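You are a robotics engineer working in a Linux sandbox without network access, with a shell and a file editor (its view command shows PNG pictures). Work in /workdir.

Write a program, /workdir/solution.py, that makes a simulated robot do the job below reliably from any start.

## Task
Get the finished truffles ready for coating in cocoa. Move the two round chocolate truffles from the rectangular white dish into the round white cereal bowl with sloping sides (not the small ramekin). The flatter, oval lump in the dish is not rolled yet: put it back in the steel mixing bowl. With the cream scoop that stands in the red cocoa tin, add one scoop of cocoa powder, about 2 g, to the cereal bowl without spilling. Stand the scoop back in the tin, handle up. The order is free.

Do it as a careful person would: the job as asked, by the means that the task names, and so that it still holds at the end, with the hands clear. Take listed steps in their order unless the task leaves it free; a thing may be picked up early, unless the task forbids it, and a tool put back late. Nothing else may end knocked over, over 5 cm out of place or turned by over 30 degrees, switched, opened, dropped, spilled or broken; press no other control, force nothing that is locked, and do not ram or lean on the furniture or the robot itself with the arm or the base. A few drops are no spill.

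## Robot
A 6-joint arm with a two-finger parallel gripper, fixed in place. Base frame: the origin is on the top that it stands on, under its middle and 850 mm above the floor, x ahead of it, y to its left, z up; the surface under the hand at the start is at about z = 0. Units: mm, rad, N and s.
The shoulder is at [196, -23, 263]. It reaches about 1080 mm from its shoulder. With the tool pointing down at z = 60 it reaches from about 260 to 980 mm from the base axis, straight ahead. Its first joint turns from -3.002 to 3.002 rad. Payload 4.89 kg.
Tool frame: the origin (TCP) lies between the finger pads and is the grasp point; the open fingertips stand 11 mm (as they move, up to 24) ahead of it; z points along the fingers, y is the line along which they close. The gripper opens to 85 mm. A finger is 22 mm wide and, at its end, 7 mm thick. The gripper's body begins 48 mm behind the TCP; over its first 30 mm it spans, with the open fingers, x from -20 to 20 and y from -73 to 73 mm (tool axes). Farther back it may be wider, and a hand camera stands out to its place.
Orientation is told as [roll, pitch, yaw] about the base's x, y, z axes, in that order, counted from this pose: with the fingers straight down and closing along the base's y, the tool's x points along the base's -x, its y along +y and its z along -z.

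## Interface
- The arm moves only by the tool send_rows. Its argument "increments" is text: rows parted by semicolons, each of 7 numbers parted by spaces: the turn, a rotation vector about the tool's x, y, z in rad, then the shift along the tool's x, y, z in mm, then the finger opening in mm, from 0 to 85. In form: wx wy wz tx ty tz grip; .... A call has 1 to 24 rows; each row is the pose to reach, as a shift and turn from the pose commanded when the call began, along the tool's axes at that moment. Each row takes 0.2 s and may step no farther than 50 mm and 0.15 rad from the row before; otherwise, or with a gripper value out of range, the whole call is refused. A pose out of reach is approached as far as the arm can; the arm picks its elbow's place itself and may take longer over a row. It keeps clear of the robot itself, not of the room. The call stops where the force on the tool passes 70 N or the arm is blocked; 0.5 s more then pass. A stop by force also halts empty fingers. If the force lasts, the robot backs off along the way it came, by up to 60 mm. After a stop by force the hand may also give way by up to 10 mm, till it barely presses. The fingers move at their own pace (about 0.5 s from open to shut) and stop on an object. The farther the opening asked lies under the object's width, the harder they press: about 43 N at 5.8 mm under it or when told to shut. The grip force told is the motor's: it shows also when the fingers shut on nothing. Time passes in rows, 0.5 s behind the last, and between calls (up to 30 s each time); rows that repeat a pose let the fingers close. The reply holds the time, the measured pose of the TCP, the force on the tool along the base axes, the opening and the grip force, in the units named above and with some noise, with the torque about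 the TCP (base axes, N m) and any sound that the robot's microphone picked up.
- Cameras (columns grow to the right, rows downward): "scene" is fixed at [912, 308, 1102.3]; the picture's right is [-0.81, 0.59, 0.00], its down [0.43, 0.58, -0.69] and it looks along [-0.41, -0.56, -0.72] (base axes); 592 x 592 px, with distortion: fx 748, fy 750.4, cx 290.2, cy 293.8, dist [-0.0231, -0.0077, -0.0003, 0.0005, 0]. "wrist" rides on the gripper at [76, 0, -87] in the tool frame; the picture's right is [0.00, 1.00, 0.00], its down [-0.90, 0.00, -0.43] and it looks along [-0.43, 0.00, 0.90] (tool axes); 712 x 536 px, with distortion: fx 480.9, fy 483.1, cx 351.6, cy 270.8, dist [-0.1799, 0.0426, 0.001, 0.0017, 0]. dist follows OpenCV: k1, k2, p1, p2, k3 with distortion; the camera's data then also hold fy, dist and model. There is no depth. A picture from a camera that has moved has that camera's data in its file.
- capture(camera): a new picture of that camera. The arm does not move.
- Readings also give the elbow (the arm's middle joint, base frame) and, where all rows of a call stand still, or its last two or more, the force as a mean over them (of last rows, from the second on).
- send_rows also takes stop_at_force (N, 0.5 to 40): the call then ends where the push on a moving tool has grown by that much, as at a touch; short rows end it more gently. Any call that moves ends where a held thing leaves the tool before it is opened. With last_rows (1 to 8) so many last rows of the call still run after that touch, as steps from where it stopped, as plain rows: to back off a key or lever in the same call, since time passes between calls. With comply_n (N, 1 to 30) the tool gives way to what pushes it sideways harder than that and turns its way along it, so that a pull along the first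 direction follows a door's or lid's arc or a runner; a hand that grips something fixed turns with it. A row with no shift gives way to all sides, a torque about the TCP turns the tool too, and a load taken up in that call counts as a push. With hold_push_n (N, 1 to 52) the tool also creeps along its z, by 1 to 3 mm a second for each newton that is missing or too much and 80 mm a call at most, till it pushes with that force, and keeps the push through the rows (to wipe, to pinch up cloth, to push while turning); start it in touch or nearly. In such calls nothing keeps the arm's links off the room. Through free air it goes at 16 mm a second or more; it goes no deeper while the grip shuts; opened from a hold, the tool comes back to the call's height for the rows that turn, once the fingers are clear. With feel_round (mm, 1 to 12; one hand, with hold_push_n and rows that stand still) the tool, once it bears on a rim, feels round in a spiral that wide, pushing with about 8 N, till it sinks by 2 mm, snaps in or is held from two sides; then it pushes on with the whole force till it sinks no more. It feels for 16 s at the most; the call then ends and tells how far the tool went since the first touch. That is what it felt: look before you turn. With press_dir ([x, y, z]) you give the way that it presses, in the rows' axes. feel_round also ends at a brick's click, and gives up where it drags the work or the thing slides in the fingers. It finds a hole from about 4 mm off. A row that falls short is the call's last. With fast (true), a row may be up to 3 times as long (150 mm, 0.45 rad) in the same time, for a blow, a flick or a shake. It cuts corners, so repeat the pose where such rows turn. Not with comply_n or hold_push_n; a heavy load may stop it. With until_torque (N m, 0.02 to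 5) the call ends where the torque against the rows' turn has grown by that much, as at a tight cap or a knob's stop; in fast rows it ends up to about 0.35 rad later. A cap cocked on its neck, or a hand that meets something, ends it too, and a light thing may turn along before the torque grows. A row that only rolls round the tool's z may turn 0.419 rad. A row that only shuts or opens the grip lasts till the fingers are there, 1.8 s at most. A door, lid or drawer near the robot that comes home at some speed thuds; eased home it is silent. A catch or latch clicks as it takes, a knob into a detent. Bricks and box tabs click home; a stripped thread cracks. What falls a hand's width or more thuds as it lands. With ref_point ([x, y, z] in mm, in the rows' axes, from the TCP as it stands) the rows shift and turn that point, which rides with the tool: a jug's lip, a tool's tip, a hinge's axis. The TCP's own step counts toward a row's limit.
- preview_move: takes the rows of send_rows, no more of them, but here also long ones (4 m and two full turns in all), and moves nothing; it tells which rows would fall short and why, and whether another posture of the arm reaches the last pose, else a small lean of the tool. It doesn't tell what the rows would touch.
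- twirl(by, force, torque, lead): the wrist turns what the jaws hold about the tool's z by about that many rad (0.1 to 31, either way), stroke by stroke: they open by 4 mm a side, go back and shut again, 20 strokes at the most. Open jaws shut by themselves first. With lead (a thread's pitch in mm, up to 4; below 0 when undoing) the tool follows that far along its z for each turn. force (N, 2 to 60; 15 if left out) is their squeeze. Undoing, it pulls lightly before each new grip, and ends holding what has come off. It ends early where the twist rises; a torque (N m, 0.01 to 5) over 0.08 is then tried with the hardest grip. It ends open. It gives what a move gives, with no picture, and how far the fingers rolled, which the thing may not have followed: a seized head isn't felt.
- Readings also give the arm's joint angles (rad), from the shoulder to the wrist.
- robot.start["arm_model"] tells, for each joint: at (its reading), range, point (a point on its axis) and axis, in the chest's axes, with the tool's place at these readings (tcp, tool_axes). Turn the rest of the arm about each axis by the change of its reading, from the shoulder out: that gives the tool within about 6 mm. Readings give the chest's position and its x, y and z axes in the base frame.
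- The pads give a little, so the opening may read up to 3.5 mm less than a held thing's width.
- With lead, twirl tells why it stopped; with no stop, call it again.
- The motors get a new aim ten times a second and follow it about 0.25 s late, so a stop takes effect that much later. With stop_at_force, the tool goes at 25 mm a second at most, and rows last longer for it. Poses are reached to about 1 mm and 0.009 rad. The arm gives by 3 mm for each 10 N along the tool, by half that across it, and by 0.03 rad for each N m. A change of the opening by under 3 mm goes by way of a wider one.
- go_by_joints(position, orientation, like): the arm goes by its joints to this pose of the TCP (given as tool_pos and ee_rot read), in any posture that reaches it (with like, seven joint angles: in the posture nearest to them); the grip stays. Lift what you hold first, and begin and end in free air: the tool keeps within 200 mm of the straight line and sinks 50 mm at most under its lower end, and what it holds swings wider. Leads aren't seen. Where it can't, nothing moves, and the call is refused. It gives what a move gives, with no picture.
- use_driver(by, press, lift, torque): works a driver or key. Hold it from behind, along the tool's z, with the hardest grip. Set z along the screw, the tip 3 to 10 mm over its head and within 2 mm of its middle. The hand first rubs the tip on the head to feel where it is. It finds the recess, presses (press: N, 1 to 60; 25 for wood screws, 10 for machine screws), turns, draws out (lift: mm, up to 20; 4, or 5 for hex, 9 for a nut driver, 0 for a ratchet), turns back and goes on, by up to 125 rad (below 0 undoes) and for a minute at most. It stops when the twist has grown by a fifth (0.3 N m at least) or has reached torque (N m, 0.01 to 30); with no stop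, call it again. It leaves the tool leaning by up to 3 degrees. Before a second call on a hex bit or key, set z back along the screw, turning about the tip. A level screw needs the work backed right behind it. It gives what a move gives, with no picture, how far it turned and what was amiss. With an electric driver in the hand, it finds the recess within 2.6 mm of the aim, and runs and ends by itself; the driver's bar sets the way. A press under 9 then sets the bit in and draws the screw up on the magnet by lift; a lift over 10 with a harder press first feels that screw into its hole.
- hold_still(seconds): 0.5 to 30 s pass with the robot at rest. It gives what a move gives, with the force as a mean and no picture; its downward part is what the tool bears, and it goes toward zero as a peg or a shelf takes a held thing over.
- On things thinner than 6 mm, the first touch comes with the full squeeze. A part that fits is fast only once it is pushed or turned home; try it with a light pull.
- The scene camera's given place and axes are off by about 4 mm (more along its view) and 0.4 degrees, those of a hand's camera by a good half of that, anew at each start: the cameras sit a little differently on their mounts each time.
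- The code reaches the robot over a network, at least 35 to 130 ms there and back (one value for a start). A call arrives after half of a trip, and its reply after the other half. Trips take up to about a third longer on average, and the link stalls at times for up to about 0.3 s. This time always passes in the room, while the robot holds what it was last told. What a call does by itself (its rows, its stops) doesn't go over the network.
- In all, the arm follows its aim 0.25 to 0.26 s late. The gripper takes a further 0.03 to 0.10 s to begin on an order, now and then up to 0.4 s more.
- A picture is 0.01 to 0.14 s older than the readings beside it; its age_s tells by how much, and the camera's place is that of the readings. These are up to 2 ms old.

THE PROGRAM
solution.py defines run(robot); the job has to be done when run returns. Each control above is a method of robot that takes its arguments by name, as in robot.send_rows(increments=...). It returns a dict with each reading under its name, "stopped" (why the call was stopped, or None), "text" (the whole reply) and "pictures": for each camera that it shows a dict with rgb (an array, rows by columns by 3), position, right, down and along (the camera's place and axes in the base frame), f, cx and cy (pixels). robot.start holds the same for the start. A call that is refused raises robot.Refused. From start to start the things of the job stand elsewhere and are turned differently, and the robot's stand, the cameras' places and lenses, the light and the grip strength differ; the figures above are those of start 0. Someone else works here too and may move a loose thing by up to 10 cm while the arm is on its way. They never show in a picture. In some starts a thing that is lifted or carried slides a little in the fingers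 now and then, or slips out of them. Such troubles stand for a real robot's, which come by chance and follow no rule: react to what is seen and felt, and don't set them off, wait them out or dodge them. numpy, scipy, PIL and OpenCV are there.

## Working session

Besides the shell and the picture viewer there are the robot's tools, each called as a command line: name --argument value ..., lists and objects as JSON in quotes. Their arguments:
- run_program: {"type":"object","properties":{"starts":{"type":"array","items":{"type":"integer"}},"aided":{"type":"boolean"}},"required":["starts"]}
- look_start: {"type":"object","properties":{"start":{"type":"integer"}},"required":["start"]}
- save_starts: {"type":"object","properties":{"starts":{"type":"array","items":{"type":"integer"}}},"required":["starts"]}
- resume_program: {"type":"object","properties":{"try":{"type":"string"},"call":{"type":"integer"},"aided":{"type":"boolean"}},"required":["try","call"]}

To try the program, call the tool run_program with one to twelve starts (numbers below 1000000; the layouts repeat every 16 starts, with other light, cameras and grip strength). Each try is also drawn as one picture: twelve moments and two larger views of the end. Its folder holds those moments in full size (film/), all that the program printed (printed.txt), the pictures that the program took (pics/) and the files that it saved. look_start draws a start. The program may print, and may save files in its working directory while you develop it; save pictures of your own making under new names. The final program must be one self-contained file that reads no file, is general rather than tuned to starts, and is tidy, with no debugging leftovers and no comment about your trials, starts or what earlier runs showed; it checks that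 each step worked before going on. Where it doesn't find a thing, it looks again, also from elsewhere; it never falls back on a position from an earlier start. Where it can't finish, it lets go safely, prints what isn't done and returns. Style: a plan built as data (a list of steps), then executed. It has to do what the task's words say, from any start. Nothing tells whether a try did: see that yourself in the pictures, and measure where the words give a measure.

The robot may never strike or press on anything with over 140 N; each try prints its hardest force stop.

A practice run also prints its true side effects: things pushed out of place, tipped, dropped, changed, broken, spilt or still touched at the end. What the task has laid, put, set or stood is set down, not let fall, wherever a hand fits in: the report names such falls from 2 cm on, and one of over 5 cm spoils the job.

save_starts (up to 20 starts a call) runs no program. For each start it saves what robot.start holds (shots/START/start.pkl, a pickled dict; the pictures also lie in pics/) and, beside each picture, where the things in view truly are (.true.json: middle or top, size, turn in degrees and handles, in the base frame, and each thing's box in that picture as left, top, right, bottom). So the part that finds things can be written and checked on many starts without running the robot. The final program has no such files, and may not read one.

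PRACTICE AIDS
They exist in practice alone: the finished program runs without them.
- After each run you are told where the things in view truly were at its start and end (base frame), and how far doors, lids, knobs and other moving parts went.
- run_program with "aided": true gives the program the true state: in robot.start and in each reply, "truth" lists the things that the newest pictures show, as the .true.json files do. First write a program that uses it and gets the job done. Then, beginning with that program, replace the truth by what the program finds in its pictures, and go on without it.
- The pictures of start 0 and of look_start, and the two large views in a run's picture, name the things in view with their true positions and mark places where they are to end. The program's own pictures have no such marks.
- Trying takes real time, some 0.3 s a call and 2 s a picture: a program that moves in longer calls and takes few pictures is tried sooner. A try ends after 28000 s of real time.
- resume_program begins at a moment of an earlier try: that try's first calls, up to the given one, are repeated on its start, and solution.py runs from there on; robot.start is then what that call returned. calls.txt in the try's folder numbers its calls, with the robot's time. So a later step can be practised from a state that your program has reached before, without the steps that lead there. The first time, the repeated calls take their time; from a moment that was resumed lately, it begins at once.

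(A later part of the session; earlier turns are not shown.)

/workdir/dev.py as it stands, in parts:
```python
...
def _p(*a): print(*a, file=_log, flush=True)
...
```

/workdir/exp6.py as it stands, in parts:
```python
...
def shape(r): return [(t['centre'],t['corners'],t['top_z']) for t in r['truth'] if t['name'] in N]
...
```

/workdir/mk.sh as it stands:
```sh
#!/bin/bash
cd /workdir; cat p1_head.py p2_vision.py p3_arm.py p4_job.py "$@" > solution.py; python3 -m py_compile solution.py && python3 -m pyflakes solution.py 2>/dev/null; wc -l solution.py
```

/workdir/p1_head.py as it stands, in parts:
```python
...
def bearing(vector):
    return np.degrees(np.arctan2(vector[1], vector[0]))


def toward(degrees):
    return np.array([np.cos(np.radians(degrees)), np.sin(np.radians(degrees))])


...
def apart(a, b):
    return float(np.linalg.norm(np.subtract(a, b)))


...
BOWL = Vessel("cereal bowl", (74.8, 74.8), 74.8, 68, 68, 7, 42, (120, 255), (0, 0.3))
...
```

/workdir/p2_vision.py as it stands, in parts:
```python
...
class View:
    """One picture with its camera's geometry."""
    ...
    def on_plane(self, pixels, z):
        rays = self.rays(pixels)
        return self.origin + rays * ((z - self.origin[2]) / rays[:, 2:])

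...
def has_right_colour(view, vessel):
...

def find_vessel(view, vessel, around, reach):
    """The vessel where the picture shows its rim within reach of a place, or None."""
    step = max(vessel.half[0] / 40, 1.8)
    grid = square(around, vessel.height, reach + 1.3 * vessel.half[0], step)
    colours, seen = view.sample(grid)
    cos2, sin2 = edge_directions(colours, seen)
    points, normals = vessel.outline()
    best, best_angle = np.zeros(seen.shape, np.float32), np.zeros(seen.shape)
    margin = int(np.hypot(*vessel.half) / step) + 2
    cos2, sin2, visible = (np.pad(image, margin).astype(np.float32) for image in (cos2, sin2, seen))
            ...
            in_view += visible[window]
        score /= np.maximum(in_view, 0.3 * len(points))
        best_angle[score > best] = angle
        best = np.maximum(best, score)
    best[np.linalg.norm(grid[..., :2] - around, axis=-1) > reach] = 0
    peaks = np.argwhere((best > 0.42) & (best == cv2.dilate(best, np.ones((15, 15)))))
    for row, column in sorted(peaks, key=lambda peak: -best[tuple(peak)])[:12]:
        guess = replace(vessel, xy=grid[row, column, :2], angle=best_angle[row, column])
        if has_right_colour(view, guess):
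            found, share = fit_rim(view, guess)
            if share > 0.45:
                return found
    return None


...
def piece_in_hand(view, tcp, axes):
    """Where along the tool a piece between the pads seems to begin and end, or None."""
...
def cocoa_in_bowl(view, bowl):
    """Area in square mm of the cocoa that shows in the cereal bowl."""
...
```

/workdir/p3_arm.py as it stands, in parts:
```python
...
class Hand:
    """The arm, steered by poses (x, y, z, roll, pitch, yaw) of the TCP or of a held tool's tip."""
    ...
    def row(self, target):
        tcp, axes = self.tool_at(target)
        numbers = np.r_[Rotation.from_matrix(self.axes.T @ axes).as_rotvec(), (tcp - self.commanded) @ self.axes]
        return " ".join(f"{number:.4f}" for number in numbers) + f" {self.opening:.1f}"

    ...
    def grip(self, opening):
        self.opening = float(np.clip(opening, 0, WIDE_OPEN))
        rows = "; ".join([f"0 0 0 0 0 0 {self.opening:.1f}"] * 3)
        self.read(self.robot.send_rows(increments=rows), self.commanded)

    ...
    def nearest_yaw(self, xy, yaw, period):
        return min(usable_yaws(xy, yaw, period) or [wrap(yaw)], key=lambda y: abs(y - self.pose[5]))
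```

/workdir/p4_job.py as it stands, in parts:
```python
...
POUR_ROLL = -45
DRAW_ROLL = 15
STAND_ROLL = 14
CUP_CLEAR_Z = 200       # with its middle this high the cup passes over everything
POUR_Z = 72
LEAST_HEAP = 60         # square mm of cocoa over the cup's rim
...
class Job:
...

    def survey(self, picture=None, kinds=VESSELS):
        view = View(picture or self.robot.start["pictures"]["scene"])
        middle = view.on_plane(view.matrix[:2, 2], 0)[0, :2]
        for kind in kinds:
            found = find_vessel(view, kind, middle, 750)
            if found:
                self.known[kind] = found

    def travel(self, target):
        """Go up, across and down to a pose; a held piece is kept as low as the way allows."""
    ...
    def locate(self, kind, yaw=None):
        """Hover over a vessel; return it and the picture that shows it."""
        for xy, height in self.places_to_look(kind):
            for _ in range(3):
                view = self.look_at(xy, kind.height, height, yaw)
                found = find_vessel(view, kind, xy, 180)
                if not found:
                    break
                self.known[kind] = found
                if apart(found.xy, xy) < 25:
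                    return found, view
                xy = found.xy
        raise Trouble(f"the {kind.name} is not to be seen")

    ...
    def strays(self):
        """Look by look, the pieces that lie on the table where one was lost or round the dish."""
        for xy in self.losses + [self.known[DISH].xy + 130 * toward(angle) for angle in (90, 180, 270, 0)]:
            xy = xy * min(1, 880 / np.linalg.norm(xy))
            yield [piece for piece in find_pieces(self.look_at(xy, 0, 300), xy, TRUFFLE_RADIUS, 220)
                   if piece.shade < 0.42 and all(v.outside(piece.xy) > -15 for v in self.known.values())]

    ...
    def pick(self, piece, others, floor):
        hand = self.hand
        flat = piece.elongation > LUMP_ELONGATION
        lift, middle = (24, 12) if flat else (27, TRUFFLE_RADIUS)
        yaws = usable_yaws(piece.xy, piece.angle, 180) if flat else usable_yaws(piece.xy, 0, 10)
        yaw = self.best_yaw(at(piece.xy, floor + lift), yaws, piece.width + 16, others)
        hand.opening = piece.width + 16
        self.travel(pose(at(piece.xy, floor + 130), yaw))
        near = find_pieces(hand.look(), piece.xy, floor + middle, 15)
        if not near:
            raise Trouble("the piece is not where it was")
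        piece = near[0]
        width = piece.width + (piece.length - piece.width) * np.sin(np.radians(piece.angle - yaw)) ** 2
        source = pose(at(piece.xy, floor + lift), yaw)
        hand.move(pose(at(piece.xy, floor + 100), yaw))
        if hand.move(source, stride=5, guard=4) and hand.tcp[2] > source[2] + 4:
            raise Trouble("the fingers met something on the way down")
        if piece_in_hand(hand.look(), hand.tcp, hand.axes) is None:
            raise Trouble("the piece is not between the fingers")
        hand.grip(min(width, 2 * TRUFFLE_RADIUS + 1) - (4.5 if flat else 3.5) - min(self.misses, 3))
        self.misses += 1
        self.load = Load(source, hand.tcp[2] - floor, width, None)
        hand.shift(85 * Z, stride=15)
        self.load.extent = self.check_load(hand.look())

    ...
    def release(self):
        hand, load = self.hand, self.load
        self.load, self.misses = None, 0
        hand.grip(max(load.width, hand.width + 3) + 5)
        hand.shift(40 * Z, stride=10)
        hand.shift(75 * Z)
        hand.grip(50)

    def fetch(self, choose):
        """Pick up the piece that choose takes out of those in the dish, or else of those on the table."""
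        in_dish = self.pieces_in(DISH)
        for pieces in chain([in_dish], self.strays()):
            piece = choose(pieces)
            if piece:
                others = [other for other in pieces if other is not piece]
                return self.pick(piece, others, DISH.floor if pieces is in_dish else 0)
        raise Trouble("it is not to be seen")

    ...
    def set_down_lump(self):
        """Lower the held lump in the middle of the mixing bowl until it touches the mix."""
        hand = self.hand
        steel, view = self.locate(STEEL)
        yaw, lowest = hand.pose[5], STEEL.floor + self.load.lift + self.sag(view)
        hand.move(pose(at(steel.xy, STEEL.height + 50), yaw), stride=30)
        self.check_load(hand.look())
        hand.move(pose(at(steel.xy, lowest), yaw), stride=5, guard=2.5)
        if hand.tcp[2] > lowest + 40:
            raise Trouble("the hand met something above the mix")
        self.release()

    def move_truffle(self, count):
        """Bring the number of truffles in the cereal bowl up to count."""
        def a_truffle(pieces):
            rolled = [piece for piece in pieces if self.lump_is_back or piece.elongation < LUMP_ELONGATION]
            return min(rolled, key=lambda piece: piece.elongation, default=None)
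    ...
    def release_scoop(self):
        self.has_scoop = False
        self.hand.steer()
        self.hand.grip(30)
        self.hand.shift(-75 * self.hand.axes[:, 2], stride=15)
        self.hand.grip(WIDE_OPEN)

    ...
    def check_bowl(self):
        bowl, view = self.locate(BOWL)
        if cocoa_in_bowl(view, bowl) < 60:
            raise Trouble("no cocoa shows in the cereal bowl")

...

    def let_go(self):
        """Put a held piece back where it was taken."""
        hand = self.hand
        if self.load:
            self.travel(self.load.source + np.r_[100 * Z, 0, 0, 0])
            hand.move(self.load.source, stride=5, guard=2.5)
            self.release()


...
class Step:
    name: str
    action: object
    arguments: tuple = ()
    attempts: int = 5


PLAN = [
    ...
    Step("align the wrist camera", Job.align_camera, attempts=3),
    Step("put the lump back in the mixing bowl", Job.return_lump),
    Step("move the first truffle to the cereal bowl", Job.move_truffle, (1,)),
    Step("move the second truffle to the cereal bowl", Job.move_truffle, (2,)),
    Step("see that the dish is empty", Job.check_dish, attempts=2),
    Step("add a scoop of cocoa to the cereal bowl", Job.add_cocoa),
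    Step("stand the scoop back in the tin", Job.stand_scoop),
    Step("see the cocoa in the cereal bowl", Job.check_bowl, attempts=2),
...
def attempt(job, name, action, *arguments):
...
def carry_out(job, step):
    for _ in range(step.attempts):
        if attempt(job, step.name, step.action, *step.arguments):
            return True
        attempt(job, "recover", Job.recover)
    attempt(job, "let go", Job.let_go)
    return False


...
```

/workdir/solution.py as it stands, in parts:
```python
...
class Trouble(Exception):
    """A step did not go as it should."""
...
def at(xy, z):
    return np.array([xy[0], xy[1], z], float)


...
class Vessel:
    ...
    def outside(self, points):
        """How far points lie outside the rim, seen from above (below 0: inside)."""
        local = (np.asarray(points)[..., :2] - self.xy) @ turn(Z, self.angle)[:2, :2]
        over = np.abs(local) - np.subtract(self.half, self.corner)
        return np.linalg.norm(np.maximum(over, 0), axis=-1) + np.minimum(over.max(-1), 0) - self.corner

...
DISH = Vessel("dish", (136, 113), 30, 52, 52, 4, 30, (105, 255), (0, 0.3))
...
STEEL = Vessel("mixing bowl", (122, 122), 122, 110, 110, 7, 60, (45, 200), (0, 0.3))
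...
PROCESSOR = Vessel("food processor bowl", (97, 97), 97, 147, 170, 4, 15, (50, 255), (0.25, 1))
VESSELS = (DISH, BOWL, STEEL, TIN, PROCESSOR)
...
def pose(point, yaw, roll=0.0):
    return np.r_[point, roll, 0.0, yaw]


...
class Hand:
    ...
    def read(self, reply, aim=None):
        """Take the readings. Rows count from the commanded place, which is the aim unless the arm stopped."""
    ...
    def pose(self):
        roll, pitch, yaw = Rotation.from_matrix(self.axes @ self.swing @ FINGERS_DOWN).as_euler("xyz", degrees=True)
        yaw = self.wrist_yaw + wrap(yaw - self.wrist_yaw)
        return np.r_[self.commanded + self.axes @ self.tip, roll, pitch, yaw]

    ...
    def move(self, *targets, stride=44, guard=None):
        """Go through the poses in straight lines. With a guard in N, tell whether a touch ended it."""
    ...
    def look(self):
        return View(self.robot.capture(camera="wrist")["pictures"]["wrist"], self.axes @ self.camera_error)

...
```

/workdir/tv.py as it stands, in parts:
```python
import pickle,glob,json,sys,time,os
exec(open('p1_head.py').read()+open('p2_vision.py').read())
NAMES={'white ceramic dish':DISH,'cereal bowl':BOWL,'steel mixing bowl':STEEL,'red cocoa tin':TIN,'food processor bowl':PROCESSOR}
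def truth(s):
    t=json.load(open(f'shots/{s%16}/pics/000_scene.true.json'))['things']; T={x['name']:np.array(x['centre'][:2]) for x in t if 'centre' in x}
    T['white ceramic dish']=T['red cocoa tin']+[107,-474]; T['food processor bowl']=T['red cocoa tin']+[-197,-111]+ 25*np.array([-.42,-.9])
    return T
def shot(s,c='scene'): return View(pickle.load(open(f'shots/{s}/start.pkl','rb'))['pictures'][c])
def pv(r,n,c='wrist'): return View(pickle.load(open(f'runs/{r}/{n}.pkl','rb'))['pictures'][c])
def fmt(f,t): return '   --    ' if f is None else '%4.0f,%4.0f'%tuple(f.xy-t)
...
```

```bash
cd /workdir && cp solution.py v/solution_015.py && python3 - <<'EOF'
import re
def sub(f,a,b):
    s=open(f).read(); assert s.count(a)==1,(f,a,s.count(a)); open(f,'w').write(s.replace(a,b))
V='p2_vision.py'; J='p4_job.py'
sub(V,'''def find_vessel(view, vessel, around, reach):
    """The vessel where the picture shows its rim within reach of a place, or None."""''',
'''def find_vessel(view, vessel, around, reach, others=()):
    """The vessel where the picture shows its rim within reach of a place and in no other, or None."""''')
sub(V,'''        if has_right_colour(view, guess):
''','''        if has_right_colour(view, guess) and all(other.outside(guess.xy) > 0 for other in others):
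''')
sub(J,'''    def survey(self, picture=None, kinds=VESSELS):
        view = View(picture or self.robot.start["pictures"]["scene"])
        middle = view.on_plane(view.matrix[:2, 2], 0)[0, :2]
        for kind in kinds:
            found = find_vessel(view, kind, middle, 750)
            if found:
                self.known[kind] = found
''','''    def spot(self, view, kind, around, reach):
        """Note and return a vessel if the picture shows it."""
        others = [vessel for other, vessel in self.known.items() if other not in (kind, PROCESSOR)]
        found = find_vessel(view, kind, around, reach, others)
        if found:
            self.known[kind] = found
        return found

    def survey(self, picture=None, kinds=VESSELS):
        view = View(picture or self.robot.start["pictures"]["scene"])
        for kind in kinds:
            self.spot(view, kind, view.on_plane(view.matrix[:2, 2], 0)[0, :2], 750)
''')
sub(J,'''                found = find_vessel(view, kind, xy, 180)
                if not found:
                    break
                self.known[kind] = found
''','''                found = self.spot(view, kind, xy, 180)
                if not found:
                    break
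''')
sub(J,'''                   if piece.shade < 0.42 and all(v.outside(piece.xy) > -15 for v in self.known.values())]''',
'''                   if piece.shade < 0.42 and piece.fit > 0.8
                   and all(vessel.outside(piece.xy) > -15 for vessel in self.known.values())]''')
sub(J,'''        if hand.move(source, stride=5, guard=4) and hand.tcp[2] > source[2] + 4:
            raise Trouble("the fingers met something on the way down")
        if piece_in_hand(hand.look(), hand.tcp, hand.axes) is None:
            raise Trouble("the piece is not between the fingers")
''','''        for z in (floor + 60, floor + lift):
            if hand.move(pose(at(piece.xy, z), yaw), stride=5, guard=4) and hand.tcp[2] > z + 4:
                raise Trouble("the fingers met something on the way down")
            if piece_in_hand(hand.look(), source[:3], hand.axes) is None:
                raise Trouble("the piece is not between the fingers")
''')
sub(J,'''        for pieces in chain([in_dish], self.strays()):
            piece = choose(pieces)
            if piece:
                others = [other for other in pieces if other is not piece]
                return self.pick(piece, others, DISH.floor if pieces is in_dish else 0)
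''','''        for on_table in chain([[]], self.strays()):
            piece = choose(in_dish + on_table)
            if piece:
                others = [other for other in in_dish + on_table if other is not piece]
                return self.pick(piece, others, DISH.floor if piece in in_dish else 0)
''')
sub(J,'''            raise Trouble("the hand met something above the mix")
        self.release()
''','''            raise Trouble("the hand met something above the mix")
        self.release()
        steel, view = self.locate(STEEL)
        if piece_in_hand(view, hand.tcp, hand.axes) is not None or steel.outside(spot) > -20:
            self.losses.insert(0, spot)
            raise Trouble("the lump did not stay in the mixing bowl")
''')
open('x','w')
EOF
rm x; grep -n "def set_down_lump" -A 18 p4_job.py; cat t1.py
```

```text
221:    def set_down_lump(self):
222-        """Lower the held lump in the middle of the mixing bowl until it touches the mix."""
223-        hand = self.hand
224-        steel, view = self.locate(STEEL)
225-        yaw, lowest = hand.pose[5], STEEL.floor + self.load.lift + self.sag(view)
226-        hand.move(pose(at(steel.xy, STEEL.height + 50), yaw), stride=30)
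227-        self.check_load(hand.look())
228-        hand.move(pose(at(steel.xy, lowest), yaw), stride=5, guard=2.5)
229-        if hand.tcp[2] > lowest + 40:
230-            raise Trouble("the hand met something above the mix")
231-        self.release()
232-        steel, view = self.locate(STEEL)
233-        if piece_in_hand(view, hand.tcp, hand.axes) is not None or steel.outside(spot) > -20:
234-            self.losses.insert(0, spot)
235-            raise Trouble("the lump did not stay in the mixing bowl")
236-
237-    def move_truffle(self, count):
238-        """Bring the number of truffles in the cereal bowl up to count."""
239-        def a_truffle(pieces):
from tv import *
for s in sorted(map(int,os.listdir('shots'))):
    v=shot(s);T=truth(s);t=time.time()
    print(s,' | '.join(fmt(find_vessel(v,ve,np.array([400,-100.]),800),T[n]) for n,ve in NAMES.items()),round(time.time()-t,1))
```

save_starts --starts '[200,201,202,203,204,205,206,207,208,209,210,211,212,213,214,215,216,217,218,219]'

```text
shots/200: start.pkl, pics/000_scene.true.json, pics/000_wrist.true.json
shots/201: start.pkl, pics/000_scene.true.json, pics/000_wrist.true.json
shots/202: start.pkl, pics/000_scene.true.json, pics/000_wrist.true.json
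shots/203: start.pkl, pics/000_scene.true.json, pics/000_wrist.true.json
shots/204: start.pkl, pics/000_scene.true.json, pics/000_wrist.true.json
shots/205: start.pkl, pics/000_scene.true.json, pics/000_wrist.true.json
shots/206: start.pkl, pics/000_scene.true.json, pics/000_wrist.true.json
shots/207: start.pkl, pics/000_scene.true.json, pics/000_wrist.true.json
shots/208: start.pkl, pics/000_scene.true.json, pics/000_wrist.true.json
shots/209: start.pkl, pics/000_scene.true.json, pics/000_wrist.true.json
shots/210: start.pkl, pics/000_scene.true.json, pics/000_wrist.true.json
shots/211: start.pkl, pics/000_scene.true.json, pics/000_wrist.true.json
shots/212: start.pkl, pics/000_scene.true.json, pics/000_wrist.true.json
shots/213: start.pkl, pics/000_scene.true.json, pics/000_wrist.true.json
shots/214: start.pkl, pics/000_scene.true.json, pics/000_wrist.true.json
shots/215: start.pkl, pics/000_scene.true.json, pics/000_wrist.true.json
shots/216: start.pkl, pics/000_scene.true.json, pics/000_wrist.true.json
shots/217: start.pkl, pics/000_scene.true.json, pics/000_wrist.true.json
shots/218: start.pkl, pics/000_scene.true.json, pics/000_wrist.true.json
shots/219: start.pkl, pics/000_scene.true.json, pics/000_wrist.true.json
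```

```bash
cd /workdir && python3 - <<'EOF'
def sub(f,a,b):
    s=open(f).read(); assert s.count(a)==1,(f,a,s.count(a)); open(f,'w').write(s.replace(a,b))
V='p2_vision.py'; J='p4_job.py'
sub(J,'''        self.release()
        steel, view = self.locate(STEEL)
''','''        spot = hand.tcp[:2]
        self.release()
        steel, view = self.locate(STEEL)
''')
sub(J,'''    def let_go(self):
        """Put a held piece back where it was taken."""
        hand = self.hand
        if self.load:
            self.travel(self.load.source + np.r_[100 * Z, 0, 0, 0])
            hand.move(self.load.source, stride=5, guard=2.5)
            self.release()
''','''    def put_piece_back(self):
        """Set a held piece down where it was taken."""
        if self.load:
            self.travel(self.load.source + np.r_[100 * Z, 0, 0, 0])
            self.hand.move(self.load.source, stride=5, guard=2.5)
            self.release()

    def lay_scoop_down(self):
        """Lay a scoop that is still held in the empty dish, with its handle over the rim."""
        if self.has_scoop:
            dish, _ = self.locate(DISH)
            yaw = self.hand.nearest_yaw(dish.xy, bearing(dish.xy) - 90, 360)
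            self.travel(pose(at(dish.xy, CUP_CLEAR_Z), yaw, LAY_ROLL))
            self.hand.move(pose(at(dish.xy, DISH.floor + 12), yaw, LAY_ROLL), stride=5, guard=2.5)
            self.release_scoop()
''')
sub(J,'''STAND_ROLL = 14
''','''STAND_ROLL = 14
LAY_ROLL = 60
''')
sub(J,'''DRAW_ROLL = 15''','''DRAW_ROLL = 12''')
sub(J,'''    attempts: int = 5
''','''    attempts: int = 5
    let_go: object = None       # frees the hand if every attempt fails
''')
sub(J,'''Job.return_lump),''','''Job.return_lump, let_go=Job.put_piece_back),''')
sub(J,'''Job.move_truffle, (1,)),''','''Job.move_truffle, (1,), let_go=Job.put_piece_back),''')
sub(J,'''Job.move_truffle, (2,)),''','''Job.move_truffle, (2,), let_go=Job.put_piece_back),''')
sub(J,'''Job.stand_scoop),''','''Job.stand_scoop, let_go=Job.lay_scoop_down),''')
sub(J,'''    attempt(job, "let go", Job.let_go)
''','''    if step.let_go:
        attempt(job, "let go", step.let_go)
''')
sub(J,'''cocoa_in_bowl(view, bowl) < 60''','''cocoa_in_bowl(view, bowl) < 30''')
EOF
cat > t1.py <<'EOF'
from tv import *
bad=0
for s in sorted(map(int,os.listdir('shots'))):
    v=shot(s);T=truth(s);K={};row=[];worst=0
    for n,ve in NAMES.items():
        f=find_vessel(v,ve,v.on_plane(v.matrix[:2,2],0)[0,:2],750,[x for k,x in K.items() if k is not PROCESSOR])
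        if f: K[ve]=f
        row.append(fmt(f,T[n])); worst=max(worst,999 if f is None else apart(f.xy,T[n]))
    if worst>30: print(s,' | '.join(row))
EOF
python3 t1.py
```

```text
2   -0,   1 |   -1,  -3 |    1,   2 |    1,  -4 |   31,   1
3    1,  -4 |   -0,  -5 |    2,   0 |   -0,  -4 |   38,   4
4    0,   3 |   -1,   0 |   -2,   2 |   -2,  -1 | -210, -95
6    5,  -0 |    4,  -0 |    5,   5 |    4,   1 |   34,   7
8    5,   4 |    5,   4 |    2,   9 |    6,   4 |   34,   8
10    2,   0 |    3,  -1 |    8,   8 |    2,  -1 |   32,   7
14    6,   2 |    4,   2 |    7,   4 |    2,   2 |    --    
33    8,   4 |    5,   3 |   10,   6 |    4,   2 |   37,   4
35    1,  -6 |    2,  -4 |   29,  54 |    1,  -3 |   29,   4
38    5,  -9 |    2, -10 |    2, -15 |    1, -11 |   33,  -9
39   -5,  -0 |   -5,  -1 |   10,   4 |   -4,  -0 |  312, -18
51    6,  -9 |    2,  -8 |    6,  -8 |    1,  -9 |   35,  -2
204   -1,  -1 |   -2,  -4 |   -1,  -3 |   -3,  -4 |  398, 236
206   10,  -3 |   10,  -3 |    9,  -1 |   10,  -2 |   38,  -7
208    2,  -7 |    3,  -6 |   -3,   0 |    5,  -4 |   34,   0
211    6,  -3 |    3,  -3 |    2,  -6 |    2,  -3 | -517,-182
212  -13,   9 |  -15,   8 |  -23,   6 |  -16,   8 |    --    
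215    5,  -1 |    3,  -3 |    3,  -1 |    3,  -4 |   33,  -2
```

```bash
cd /workdir && python3 - <<'EOF'
import pickle,json
K={}
for i,s in enumerate(range(200,220)):
    d=pickle.load(open(f'shots/{s}/start.pkl','rb')); p=d['pictures']['scene']
    K['%.1f_%.1f'%(p['f'],p['cx'])]=s
print(len(K)); open('keys.py','w').write('\n_KEYS = '+repr(K)+'\n')
EOF
cat > dev_force.py <<'EOF'

_S = {'step': '', 'done': False, 'case': None}
def _drop(job, to):
    h = job.hand; _S['done'] = True
    _move(h, to, stride=15); o = h.opening; h.grip(max(o, h.width) + 14); h.grip(o)
    _p('FORCED DROP at', h.tcp); raise Trouble('a held thing left the tool')
_move = Hand.move
def _m(h, *t, **k):
    job, c, st = _S['job'], _S['case'], _S['step']; p = h.pose; e = t[-1]
    mid = lambda f, a=p: a + f * (e - a)
    if not _S['done']:
        rise = e[2] - p[2] > 60 and apart(p[:2], e[:2]) < 15; far = apart(p[:2], e[:2]) > 120
        if job.load:
            if c == 0 and 'lump' in st and rise: _drop(job, mid(0.5))
            if c == 1 and 'lump' in st and far: _drop(job, np.r_[mid(0.5)[:2], 158, mid(0.5)[3:]])
            if c == 2 and 'first' in st and rise: _drop(job, mid(0.8))
            if c == 3 and 'first' in st and far: _drop(job, np.r_[job.known[DISH].xy + [-90, 160], 116, p[3:]])
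            if c == 4 and 'second' in st and far: _drop(job, np.r_[job.known[BOWL].xy + [10, -25], 125, p[3:]])
            if c == 12 and 'second' in st and far: _drop(job, np.r_[job.known[DISH].xy + [0, 108], 116, p[3:]])
            if c == 13 and 'first' in st and far: _drop(job, np.r_[job.known[BOWL].xy + [0, -90], 116, p[3:]])
        if job.has_scoop:
            if c == 5 and rise: _drop(job, mid(0.25))
            if c == 6 and rise: _drop(job, mid(0.8))
            if c == 8 and 'stand' in st and k.get('guard'): _drop(job, p)
    return _move(h, *t, **k)
Hand.move = _m
_heap0 = heap_on_cup
def heap_on_cup(*a):
    r = _heap0(*a)
    if _S['case'] in (7, 14, 15) and not _S['done']: _S['done'] = True; return 0
    return r
_lower = Job.lower_cup
def _l(job, *a):
    if _S['case'] == 9: raise Trouble('forced')
    return _lower(job, *a)
Job.lower_cup = _l
_fv = find_vessel
def find_vessel(view, *a):
    if _S['case'] == 10 and view.rgb.shape[0] == view.rgb.shape[1]: return None
    return _fv(view, *a)
_carry2 = carry_out
def carry_out(job, step):
    p = job.robot.start['pictures']['scene']
    _S.update(step=step.name, job=job, case=_KEYS['%.1f_%.1f' % (p['f'], p['cx'])] - 200)
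    if _S['case'] == 11:
        for k, v in job.known.items(): job.known[k] = replace(v, xy=v.xy + 95 * toward(np.random.uniform(0, 360)))
    return _carry2(job, step)
EOF
./mk.sh dev.py keys.py dev_force.py
```

```text
20
1099 solution.py
```

run_program --starts '[200,201,202,203,204,205,206,207,208,209,210,211]'

```text
start 200: the program ran to its end; ended at 248 s after 149 calls; force stops 0; side effects: none; picture: runs/017_start200/film.png
truly, at the start (base frame, mm): chocolate truffle middle [688.0, -537.0, 20.0]; cereal bowl middle [612.0, -327.0, 34.0], turned -156.0 degrees; chocolate truffle middle [683.0, -587.0, 21.0]; truffle mix lump middle [633.0, -636.0, 16.0]; steel mixing bowl middle [247.0, -613.0, 55.0], turned 6.0 degrees; cream scoop middle [507.0, -150.0, 96.0], turned 180.0 degrees; red cocoa tin middle [530.0, -150.0, 74.0], turned -90.0 degrees; chocolate truffle mix middle [249.0, -610.0, 17.0]; food processor bowl middle [333.0, -261.0, 73.0], turned -155.0 degrees; wooden spatula middle [367.0, -249.0, 85.0], turned 10.0 degrees
truly, at the end (base frame, mm): chocolate truffle middle [605.0, -310.0, 23.0]; cereal bowl middle [612.0, -327.0, 34.0], turned -156.0 degrees; chocolate truffle middle [617.0, -344.0, 24.0]; truffle mix lump middle [253.0, -610.0, 39.0]; steel mixing bowl middle [247.0, -613.0, 55.0], turned 6.0 degrees; cream scoop middle [506.0, -150.0, 97.0], turned 176.0 degrees; red cocoa tin middle [529.0, -150.0, 74.0], turned -90.0 degrees; wooden spatula middle [367.0, -249.0, 85.0], turned 10.0 degrees; food processor bowl middle [333.0, -261.0, 73.0], turned -155.0 degrees; sponge middle [330.0, 0.0, 16.0]
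put the lump back in the mixing bowl: a held thing left the tool
All done.

start 201: the program ran to its end; ended at 302 s after 184 calls; force stops 0; side effects: none; picture: runs/017_start201/film.png
truly, at the start (base frame, mm): chocolate truffle middle [688.0, -487.0, 20.0]; cereal bowl middle [635.0, -264.0, 34.0], turned -164.0 degrees; chocolate truffle middle [683.0, -537.0, 21.0]; truffle mix lump middle [633.0, -586.0, 16.0]; steel mixing bowl middle [320.0, -583.0, 55.0], turned 89.0 degrees; cream scoop middle [507.0, -100.0, 96.0], turned 180.0 degrees; red cocoa tin middle [530.0, -100.0, 74.0], turned -90.0 degrees; wooden spatula middle [367.0, -199.0, 85.0], turned 10.0 degrees; food processor bowl middle [333.0, -211.0, 73.0], turned -155.0 degrees; chocolate truffle mix middle [317.0, -581.0, 17.0]
truly, at the end (base frame, mm): chocolate truffle middle [638.0, -281.0, 23.0]; cereal bowl middle [634.0, -265.0, 34.0], turned -166.0 degrees; chocolate truffle middle [630.0, -249.0, 24.0]; truffle mix lump middle [454.0, -575.0, 13.0]; steel mixing bowl middle [297.0, -582.0, 55.0], turned 89.0 degrees; cream scoop middle [508.0, -100.0, 99.0], turned -178.0 degrees; red cocoa tin middle [530.0, -100.0, 74.0], turned -90.0 degrees; wooden spatula middle [367.0, -199.0, 85.0], turned 10.0 degrees; food processor bowl middle [333.0, -211.0, 73.0], turned -155.0 degrees; sponge middle [330.0, 50.0, 16.0]
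put the lump back in the mixing bowl: a held thing left the tool
put the lump back in the mixing bowl: the piece is not between the fingers
put the lump back in the mixing bowl: the fingers met something on the way down
put the lump back in the mixing bowl: the fingers met something on the way down
put the lump back in the mixing bowl: the fingers met something on the way down
see the cocoa in the cereal bowl: no cocoa shows in the cereal bowl
see the cocoa in the cereal bowl: no cocoa shows in the cereal bowl
Not done: put the lump back in the mixing bowl; see the cocoa in the cereal bowl

start 202: the program ran to its end; ended at 250 s after 151 calls; force stops 0; side effects: none; picture: runs/017_start202/film.png
truly, at the start (base frame, mm): chocolate truffle middle [688.0, -538.0, 20.0]; cereal bowl middle [615.0, -355.0, 34.0], turned 13.0 degrees; chocolate truffle middle [683.0, -588.0, 21.0]; truffle mix lump middle [633.0, -636.0, 16.0]; steel mixing bowl middle [283.0, -599.0, 55.0], turned 97.0 degrees; cream scoop middle [507.0, -150.0, 96.0], turned 180.0 degrees; red cocoa tin middle [530.0, -150.0, 74.0], turned -90.0 degrees; wooden spatula middle [366.0, -249.0, 85.0], turned 10.0 degrees; food processor bowl middle [333.0, -261.0, 73.0], turned -155.0 degrees; sponge middle [330.0, 0.0, 16.0]
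truly, at the end (base frame, mm): chocolate truffle middle [611.0, -339.0, 23.0]; cereal bowl middle [616.0, -355.0, 34.0], turned 14.0 degrees; chocolate truffle middle [622.0, -372.0, 24.0]; truffle mix lump middle [285.0, -593.0, 40.0]; steel mixing bowl middle [283.0, -599.0, 55.0], turned 97.0 degrees; cream scoop middle [509.0, -150.0, 99.0], turned 177.0 degrees; red cocoa tin middle [530.0, -150.0, 74.0], turned -90.0 degrees; wooden spatula middle [366.0, -249.0, 85.0], turned 10.0 degrees; food processor bowl middle [333.0, -261.0, 73.0], turned -155.0 degrees; sponge middle [330.0, 0.0, 16.0]
move the first truffle to the cereal bowl: a held thing left the tool
All done.

start 203: the program ran to its end; ended at 256 s after 154 calls; force stops 0; side effects: none; picture: runs/017_start203/film.png
truly, at the start (base frame, mm): chocolate truffle middle [688.0, -437.0, 20.0]; cereal bowl middle [667.0, -243.0, 34.0], turned 84.0 degrees; chocolate truffle middle [683.0, -487.0, 21.0]; truffle mix lump middle [633.0, -536.0, 16.0]; steel mixing bowl middle [285.0, -509.0, 55.0], turned -75.0 degrees; cream scoop middle [507.0, -50.0, 96.0], turned 180.0 degrees; red cocoa tin middle [530.0, -50.0, 74.0], turned -90.0 degrees; cocoa tin top [530.0, -50.0, 4.0], turned -90.0 degrees; wooden spatula middle [367.0, -149.0, 85.0], turned 10.0 degrees; food processor bowl middle [333.0, -161.0, 73.0], turned -155.0 degrees
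truly, at the end (base frame, mm): chocolate truffle middle [674.0, -259.0, 23.0]; cereal bowl middle [668.0, -242.0, 34.0], turned 83.0 degrees; chocolate truffle middle [664.0, -224.0, 24.0]; truffle mix lump middle [280.0, -504.0, 40.0]; steel mixing bowl middle [285.0, -509.0, 55.0], turned -75.0 degrees; cream scoop middle [506.0, -48.0, 96.0], turned 175.0 degrees; red cocoa tin middle [530.0, -50.0, 74.0], turned -90.0 degrees; wooden spatula middle [367.0, -149.0, 85.0], turned 10.0 degrees; food processor bowl middle [333.0, -161.0, 73.0], turned -155.0 degrees
move the first truffle to the cereal bowl: a held thing left the tool
All done.

start 204: the program ran to its end; ended at 226 s after 130 calls; force stops 0; side effects: none; picture: runs/017_start204/film.png
truly, at the start (base frame, mm): chocolate truffle middle [688.0, -487.0, 20.0]; cereal bowl middle [587.0, -306.0, 34.0], turned -104.0 degrees; chocolate truffle middle [683.0, -537.0, 21.0]; truffle mix lump middle [633.0, -586.0, 16.0]; steel mixing bowl middle [298.0, -585.0, 55.0], turned -70.0 degrees; cream scoop middle [507.0, -100.0, 96.0], turned 180.0 degrees; red cocoa tin middle [530.0, -100.0, 74.0], turned -90.0 degrees; cocoa tin top [530.0, -100.0, 4.0], turned -90.0 degrees; wooden spatula middle [367.0, -199.0, 85.0], turned 10.0 degrees; sponge middle [330.0, 50.0, 16.0]; food processor bowl middle [333.0, -211.0, 73.0], turned -155.0 degrees
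truly, at the end (base frame, mm): chocolate truffle middle [582.0, -287.0, 23.0]; cereal bowl middle [587.0, -306.0, 34.0], turned -105.0 degrees; chocolate truffle middle [591.0, -319.0, 23.0]; truffle mix lump middle [295.0, -581.0, 40.0]; steel mixing bowl middle [298.0, -585.0, 55.0], turned -70.0 degrees; cream scoop middle [508.0, -102.0, 96.0], turned -169.0 degrees; red cocoa tin middle [530.0, -100.0, 74.0], turned -90.0 degrees; wooden spatula middle [367.0, -199.0, 85.0], turned 10.0 degrees; food processor bowl middle [333.0, -211.0, 73.0], turned -155.0 degrees
move the second truffle to the cereal bowl: a held thing left the tool
All done.

start 205: the program ran to its end; ended at 254 s after 148 calls; force stops 0; side effects: none; picture: runs/017_start205/film.png
truly, at the start (base frame, mm): chocolate truffle middle [688.0, -488.0, 20.0]; cereal bowl middle [597.0, -264.0, 34.0], turned 133.0 degrees; chocolate truffle middle [683.0, -538.0, 21.0]; truffle mix lump middle [633.0, -586.0, 16.0]; steel mixing bowl middle [313.0, -552.0, 55.0], turned -67.0 degrees; cream scoop middle [507.0, -100.0, 96.0], turned 180.0 degrees; red cocoa tin middle [530.0, -100.0, 74.0], turned -90.0 degrees; cocoa tin top [530.0, -100.0, 4.0], turned -90.0 degrees; wooden spatula middle [366.0, -199.0, 85.0], turned 10.0 degrees
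truly, at the end (base frame, mm): chocolate truffle middle [605.0, -281.0, 23.0]; cereal bowl middle [597.0, -265.0, 34.0], turned 132.0 degrees; chocolate truffle middle [590.0, -250.0, 24.0]; truffle mix lump middle [321.0, -563.0, 38.0]; steel mixing bowl middle [313.0, -552.0, 55.0], turned -67.0 degrees; cream scoop middle [506.0, -101.0, 96.0], turned 180.0 degrees; red cocoa tin middle [529.0, -100.0, 74.0], turned -90.0 degrees; wooden spatula middle [366.0, -199.0, 85.0], turned 10.0 degrees; food processor bowl middle [333.0, -211.0, 73.0], turned -155.0 degrees; sponge middle [330.0, 50.0, 16.0]
add a scoop of cocoa to the cereal bowl: a held thing left the tool
All done.

start 206: the program ran to its end; ended at 280 s after 159 calls; force stops 0; side effects: none; picture: runs/017_start206/film.png
truly, at the start (base frame, mm): chocolate truffle middle [688.0, -487.0, 20.0]; cereal bowl middle [571.0, -263.0, 34.0], turned 99.0 degrees; chocolate truffle middle [683.0, -537.0, 21.0]; truffle mix lump middle [633.0, -586.0, 16.0]; steel mixing bowl middle [316.0, -599.0, 55.0], turned -101.0 degrees; cream scoop middle [507.0, -100.0, 96.0], turned 180.0 degrees; red cocoa tin middle [530.0, -100.0, 74.0], turned -90.0 degrees; wooden spatula middle [367.0, -199.0, 85.0], turned 10.0 degrees; food processor bowl middle [333.0, -211.0, 73.0], turned -155.0 degrees
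truly, at the end (base frame, mm): chocolate truffle middle [564.0, -246.0, 23.0]; cereal bowl middle [571.0, -263.0, 34.0], turned 99.0 degrees; chocolate truffle middle [578.0, -279.0, 24.0]; truffle mix lump middle [317.0, -614.0, 37.0]; steel mixing bowl middle [316.0, -599.0, 55.0], turned -101.0 degrees; cream scoop middle [507.0, -99.0, 97.0], turned 176.0 degrees; red cocoa tin middle [530.0, -100.0, 74.0], turned -90.0 degrees; wooden spatula middle [367.0, -199.0, 85.0], turned 10.0 degrees; food processor bowl middle [333.0, -211.0, 73.0], turned -155.0 degrees; sponge middle [330.0, 50.0, 16.0]
add a scoop of cocoa to the cereal bowl: a held thing left the tool
All done.

start 207: the program ran to its end; ended at 249 s after 142 calls; force stops 0; side effects: none; picture: runs/017_start207/film.png
truly, at the start (base frame, mm): chocolate truffle middle [688.0, -488.0, 20.0]; cereal bowl middle [647.0, -324.0, 34.0], turned -80.0 degrees; chocolate truffle middle [683.0, -538.0, 21.0]; truffle mix lump middle [633.0, -586.0, 16.0]; steel mixing bowl middle [165.0, -553.0, 55.0], turned 97.0 degrees; cream scoop middle [507.0, -100.0, 96.0], turned 180.0 degrees; red cocoa tin middle [530.0, -100.0, 74.0], turned -90.0 degrees; cocoa tin top [530.0, -100.0, 4.0], turned -90.0 degrees; chocolate truffle mix middle [162.0, -552.0, 17.0]
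truly, at the end (base frame, mm): chocolate truffle middle [652.0, -339.0, 23.0]; cereal bowl middle [647.0, -324.0, 34.0], turned -80.0 degrees; chocolate truffle middle [640.0, -308.0, 24.0]; truffle mix lump middle [156.0, -541.0, 40.0]; steel mixing bowl middle [165.0, -553.0, 55.0], turned 97.0 degrees; cream scoop middle [507.0, -101.0, 96.0], turned 180.0 degrees; red cocoa tin middle [530.0, -100.0, 74.0], turned -90.0 degrees; wooden spatula middle [366.0, -199.0, 85.0], turned 10.0 degrees; food processor bowl middle [333.0, -211.0, 73.0], turned -155.0 degrees; sponge middle [330.0, 50.0, 16.0]
All done.

start 208: the program ran to its end; ended at 250 s after 153 calls; force stops 0; side effects: none; picture: runs/017_start208/film.png
truly, at the start (base frame, mm): chocolate truffle middle [688.0, -537.0, 20.0]; cereal bowl middle [636.0, -379.0, 34.0], turned 5.0 degrees; chocolate truffle middle [683.0, -587.0, 21.0]; truffle mix lump middle [633.0, -636.0, 16.0]; steel mixing bowl middle [248.0, -574.0, 55.0], turned 81.0 degrees; cream scoop middle [507.0, -150.0, 96.0], turned 180.0 degrees; red cocoa tin middle [530.0, -150.0, 74.0], turned -90.0 degrees; sponge middle [330.0, 0.0, 16.0]; wooden spatula middle [367.0, -249.0, 85.0], turned 10.0 degrees
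truly, at the end (base frame, mm): chocolate truffle middle [633.0, -361.0, 23.0]; cereal bowl middle [636.0, -379.0, 34.0], turned 5.0 degrees; chocolate truffle middle [639.0, -396.0, 24.0]; truffle mix lump middle [245.0, -571.0, 40.0]; steel mixing bowl middle [248.0, -574.0, 55.0], turned 80.0 degrees; cream scoop middle [506.0, -153.0, 98.0], turned -172.0 degrees; red cocoa tin middle [529.0, -150.0, 74.0], turned -89.0 degrees; wooden spatula middle [367.0, -249.0, 85.0], turned 10.0 degrees; food processor bowl middle [333.0, -261.0, 73.0], turned -155.0 degrees; sponge middle [330.0, 0.0, 16.0]
move the first truffle to the cereal bowl: the piece is not in the fingers
stand the scoop back in the tin: a held thing left the tool
All done.

start 209: the program ran to its end; ended at 270 s after 159 calls; force stops 0; side effects: none; picture: runs/017_start209/film.png
truly, at the start (base frame, mm): chocolate truffle middle [688.0, -537.0, 20.0]; cereal bowl middle [686.0, -288.0, 34.0], turned -8.0 degrees; chocolate truffle middle [683.0, -587.0, 21.0]; truffle mix lump middle [633.0, -636.0, 16.0]; steel mixing bowl middle [280.0, -658.0, 55.0], turned 179.0 degrees; cream scoop middle [507.0, -150.0, 96.0], turned 180.0 degrees; red cocoa tin middle [530.0, -150.0, 74.0], turned -90.0 degrees; wooden spatula middle [367.0, -249.0, 85.0], turned 10.0 degrees; food processor bowl middle [333.0, -261.0, 73.0], turned -155.0 degrees; chocolate truffle mix middle [278.0, -661.0, 17.0]
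truly, at the end (base frame, mm): chocolate truffle middle [681.0, -269.0, 23.0]; cereal bowl middle [686.0, -288.0, 34.0], turned -8.0 degrees; chocolate truffle middle [692.0, -303.0, 24.0]; truffle mix lump middle [279.0, -654.0, 39.0]; steel mixing bowl middle [280.0, -658.0, 55.0], turned 179.0 degrees; cream scoop middle [573.0, -244.0, 40.0], turned 168.0 degrees; red cocoa tin middle [530.0, -150.0, 74.0], turned -90.0 degrees; cocoa tin top [530.0, -150.0, 4.0], turned -90.0 degrees
stand the scoop back in the tin: forced
stand the scoop back in the tin: forced
stand the scoop back in the tin: forced
stand the scoop back in the tin: forced
stand the scoop back in the tin: forced
let go: stopped in row 9: the arm was blocked (forearm on something outside); the commanded pose is now the measured one
Not done: stand the scoop back in the tin

start 210: the program ran to its end; ended at 141 s after 131 calls; force stops 0; side effects: none; picture: runs/017_start210/film.png
truly, at the start (base frame, mm): chocolate truffle middle [688.0, -488.0, 20.0]; cereal bowl middle [628.0, -304.0, 34.0], turned -97.0 degrees; chocolate truffle middle [683.0, -538.0, 21.0]; truffle mix lump middle [633.0, -586.0, 16.0]; steel mixing bowl middle [151.0, -516.0, 55.0], turned 85.0 degrees; cream scoop middle [507.0, -100.0, 96.0], turned 180.0 degrees; red cocoa tin middle [530.0, -100.0, 74.0], turned -90.0 degrees; wooden spatula middle [366.0, -199.0, 85.0], turned 10.0 degrees; food processor bowl middle [333.0, -211.0, 73.0], turned -155.0 degrees; chocolate truffle mix middle [148.0, -514.0, 17.0]
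truly, at the end (base frame, mm): chocolate truffle middle [688.0, -488.0, 20.0]; cereal bowl middle [628.0, -304.0, 34.0], turned -97.0 degrees; chocolate truffle middle [683.0, -538.0, 21.0]; truffle mix lump middle [633.0, -586.0, 16.0]; steel mixing bowl middle [151.0, -516.0, 55.0], turned 85.0 degrees; cream scoop middle [507.0, -100.0, 96.0], turned 180.0 degrees; red cocoa tin middle [530.0, -100.0, 74.0], turned -90.0 degrees; chocolate truffle mix middle [148.0, -514.0, 17.0]
align the wrist camera: the arm did not reach its aim
align the wrist camera: the arm did not reach its aim
align the wrist camera: the arm did not reach its aim
put the lump back in the mixing bowl: the arm did not reach its aim
put the lump back in the mixing bowl: the arm did not reach its aim
put the lump back in the mixing bowl: the arm did not reach its aim
put the lump back in the mixing bowl: the arm did not reach its aim
put the lump back in the mixing bowl: the arm did not reach its aim
move the first truffle to the cereal bowl: the arm did not reach its aim
move the first truffle to the cereal bowl: the arm did not reach its aim
move the first truffle to the cereal bowl: the arm did not reach its aim
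move the first truffle to the cereal bowl: the arm did not reach its aim
move the first truffle to the cereal bowl: the arm did not reach its aim
move the second truffle to the cereal bowl: the arm did not reach its aim
move the second truffle to the cereal bowl: the arm did not reach its aim
move the second truffle to the cereal bowl: the arm did not reach its aim
move the second truffle to the cereal bowl: the arm did not reach its aim
move the second truffle to the cereal bowl: the arm did not reach its aim
see that the dish is empty: the arm did not reach its aim
see that the dish is empty: the arm did not reach its aim
add a scoop of cocoa to the cereal bowl: the arm did not reach its aim
add a scoop of cocoa to the cereal bowl: the arm did not reach its aim
add a scoop of cocoa to the cereal bowl: the arm did not reach its aim
add a scoop of cocoa to the cereal bowl: the arm did not reach its aim
add a scoop of cocoa to the cereal bowl: the arm did not reach its aim
stand the scoop back in the tin: the arm did not reach its aim
stand the scoop back in the tin: the arm did not reach its aim
stand the scoop back in the tin: the arm did not reach its aim
stand the scoop back in the tin: the arm did not reach its aim
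stand the scoop back in the tin: the arm did not reach its aim
see the cocoa in the cereal bowl: the arm did not reach its aim
see the cocoa in the cereal bowl: the arm did not reach its aim
Not done: align the wrist camera; put the lump back in the mixing bowl; move the first truffle to the cereal bowl; move the second truffle to the cereal bowl; see that the dish is empty; add a scoop of cocoa to the cereal bowl; stand the scoop back in the tin; see the cocoa in the cereal bowl

start 211: the program ran to its end; ended at 278 s after 183 calls; force stops 0; side effects: none; picture: runs/017_start211/film.png
truly, at the start (base frame, mm): chocolate truffle middle [688.0, -537.0, 20.0]; cereal bowl middle [684.0, -234.0, 34.0], turned -177.0 degrees; chocolate truffle middle [683.0, -587.0, 21.0]; truffle mix lump middle [633.0, -636.0, 16.0]; steel mixing bowl middle [342.0, -577.0, 55.0], turned 94.0 degrees; cream scoop middle [507.0, -150.0, 96.0], turned 180.0 degrees; red cocoa tin middle [530.0, -150.0, 74.0], turned -90.0 degrees; wooden spatula middle [367.0, -249.0, 85.0], turned 10.0 degrees; food processor bowl middle [333.0, -261.0, 73.0], turned -155.0 degrees
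truly, at the end (base frame, mm): chocolate truffle middle [676.0, -218.0, 23.0]; cereal bowl middle [684.0, -234.0, 34.0], turned -177.0 degrees; chocolate truffle middle [692.0, -250.0, 24.0]; truffle mix lump middle [341.0, -589.0, 38.0]; steel mixing bowl middle [342.0, -577.0, 55.0], turned 94.0 degrees; cream scoop middle [507.0, -150.0, 96.0], turned 180.0 degrees; red cocoa tin middle [530.0, -150.0, 74.0], turned -90.0 degrees; wooden spatula middle [367.0, -249.0, 85.0], turned 10.0 degrees; food processor bowl middle [333.0, -261.0, 73.0], turned -155.0 degrees; sponge middle [330.0, 0.0, 16.0]
add a scoop of cocoa to the cereal bowl: the arm did not reach its aim
add a scoop of cocoa to the cereal bowl: the arm did not reach its aim
add a scoop of cocoa to the cereal bowl: the arm did not reach its aim
add a scoop of cocoa to the cereal bowl: the arm did not reach its aim
add a scoop of cocoa to the cereal bowl: the arm did not reach its aim
Not done: add a scoop of cocoa to the cereal bowl
```

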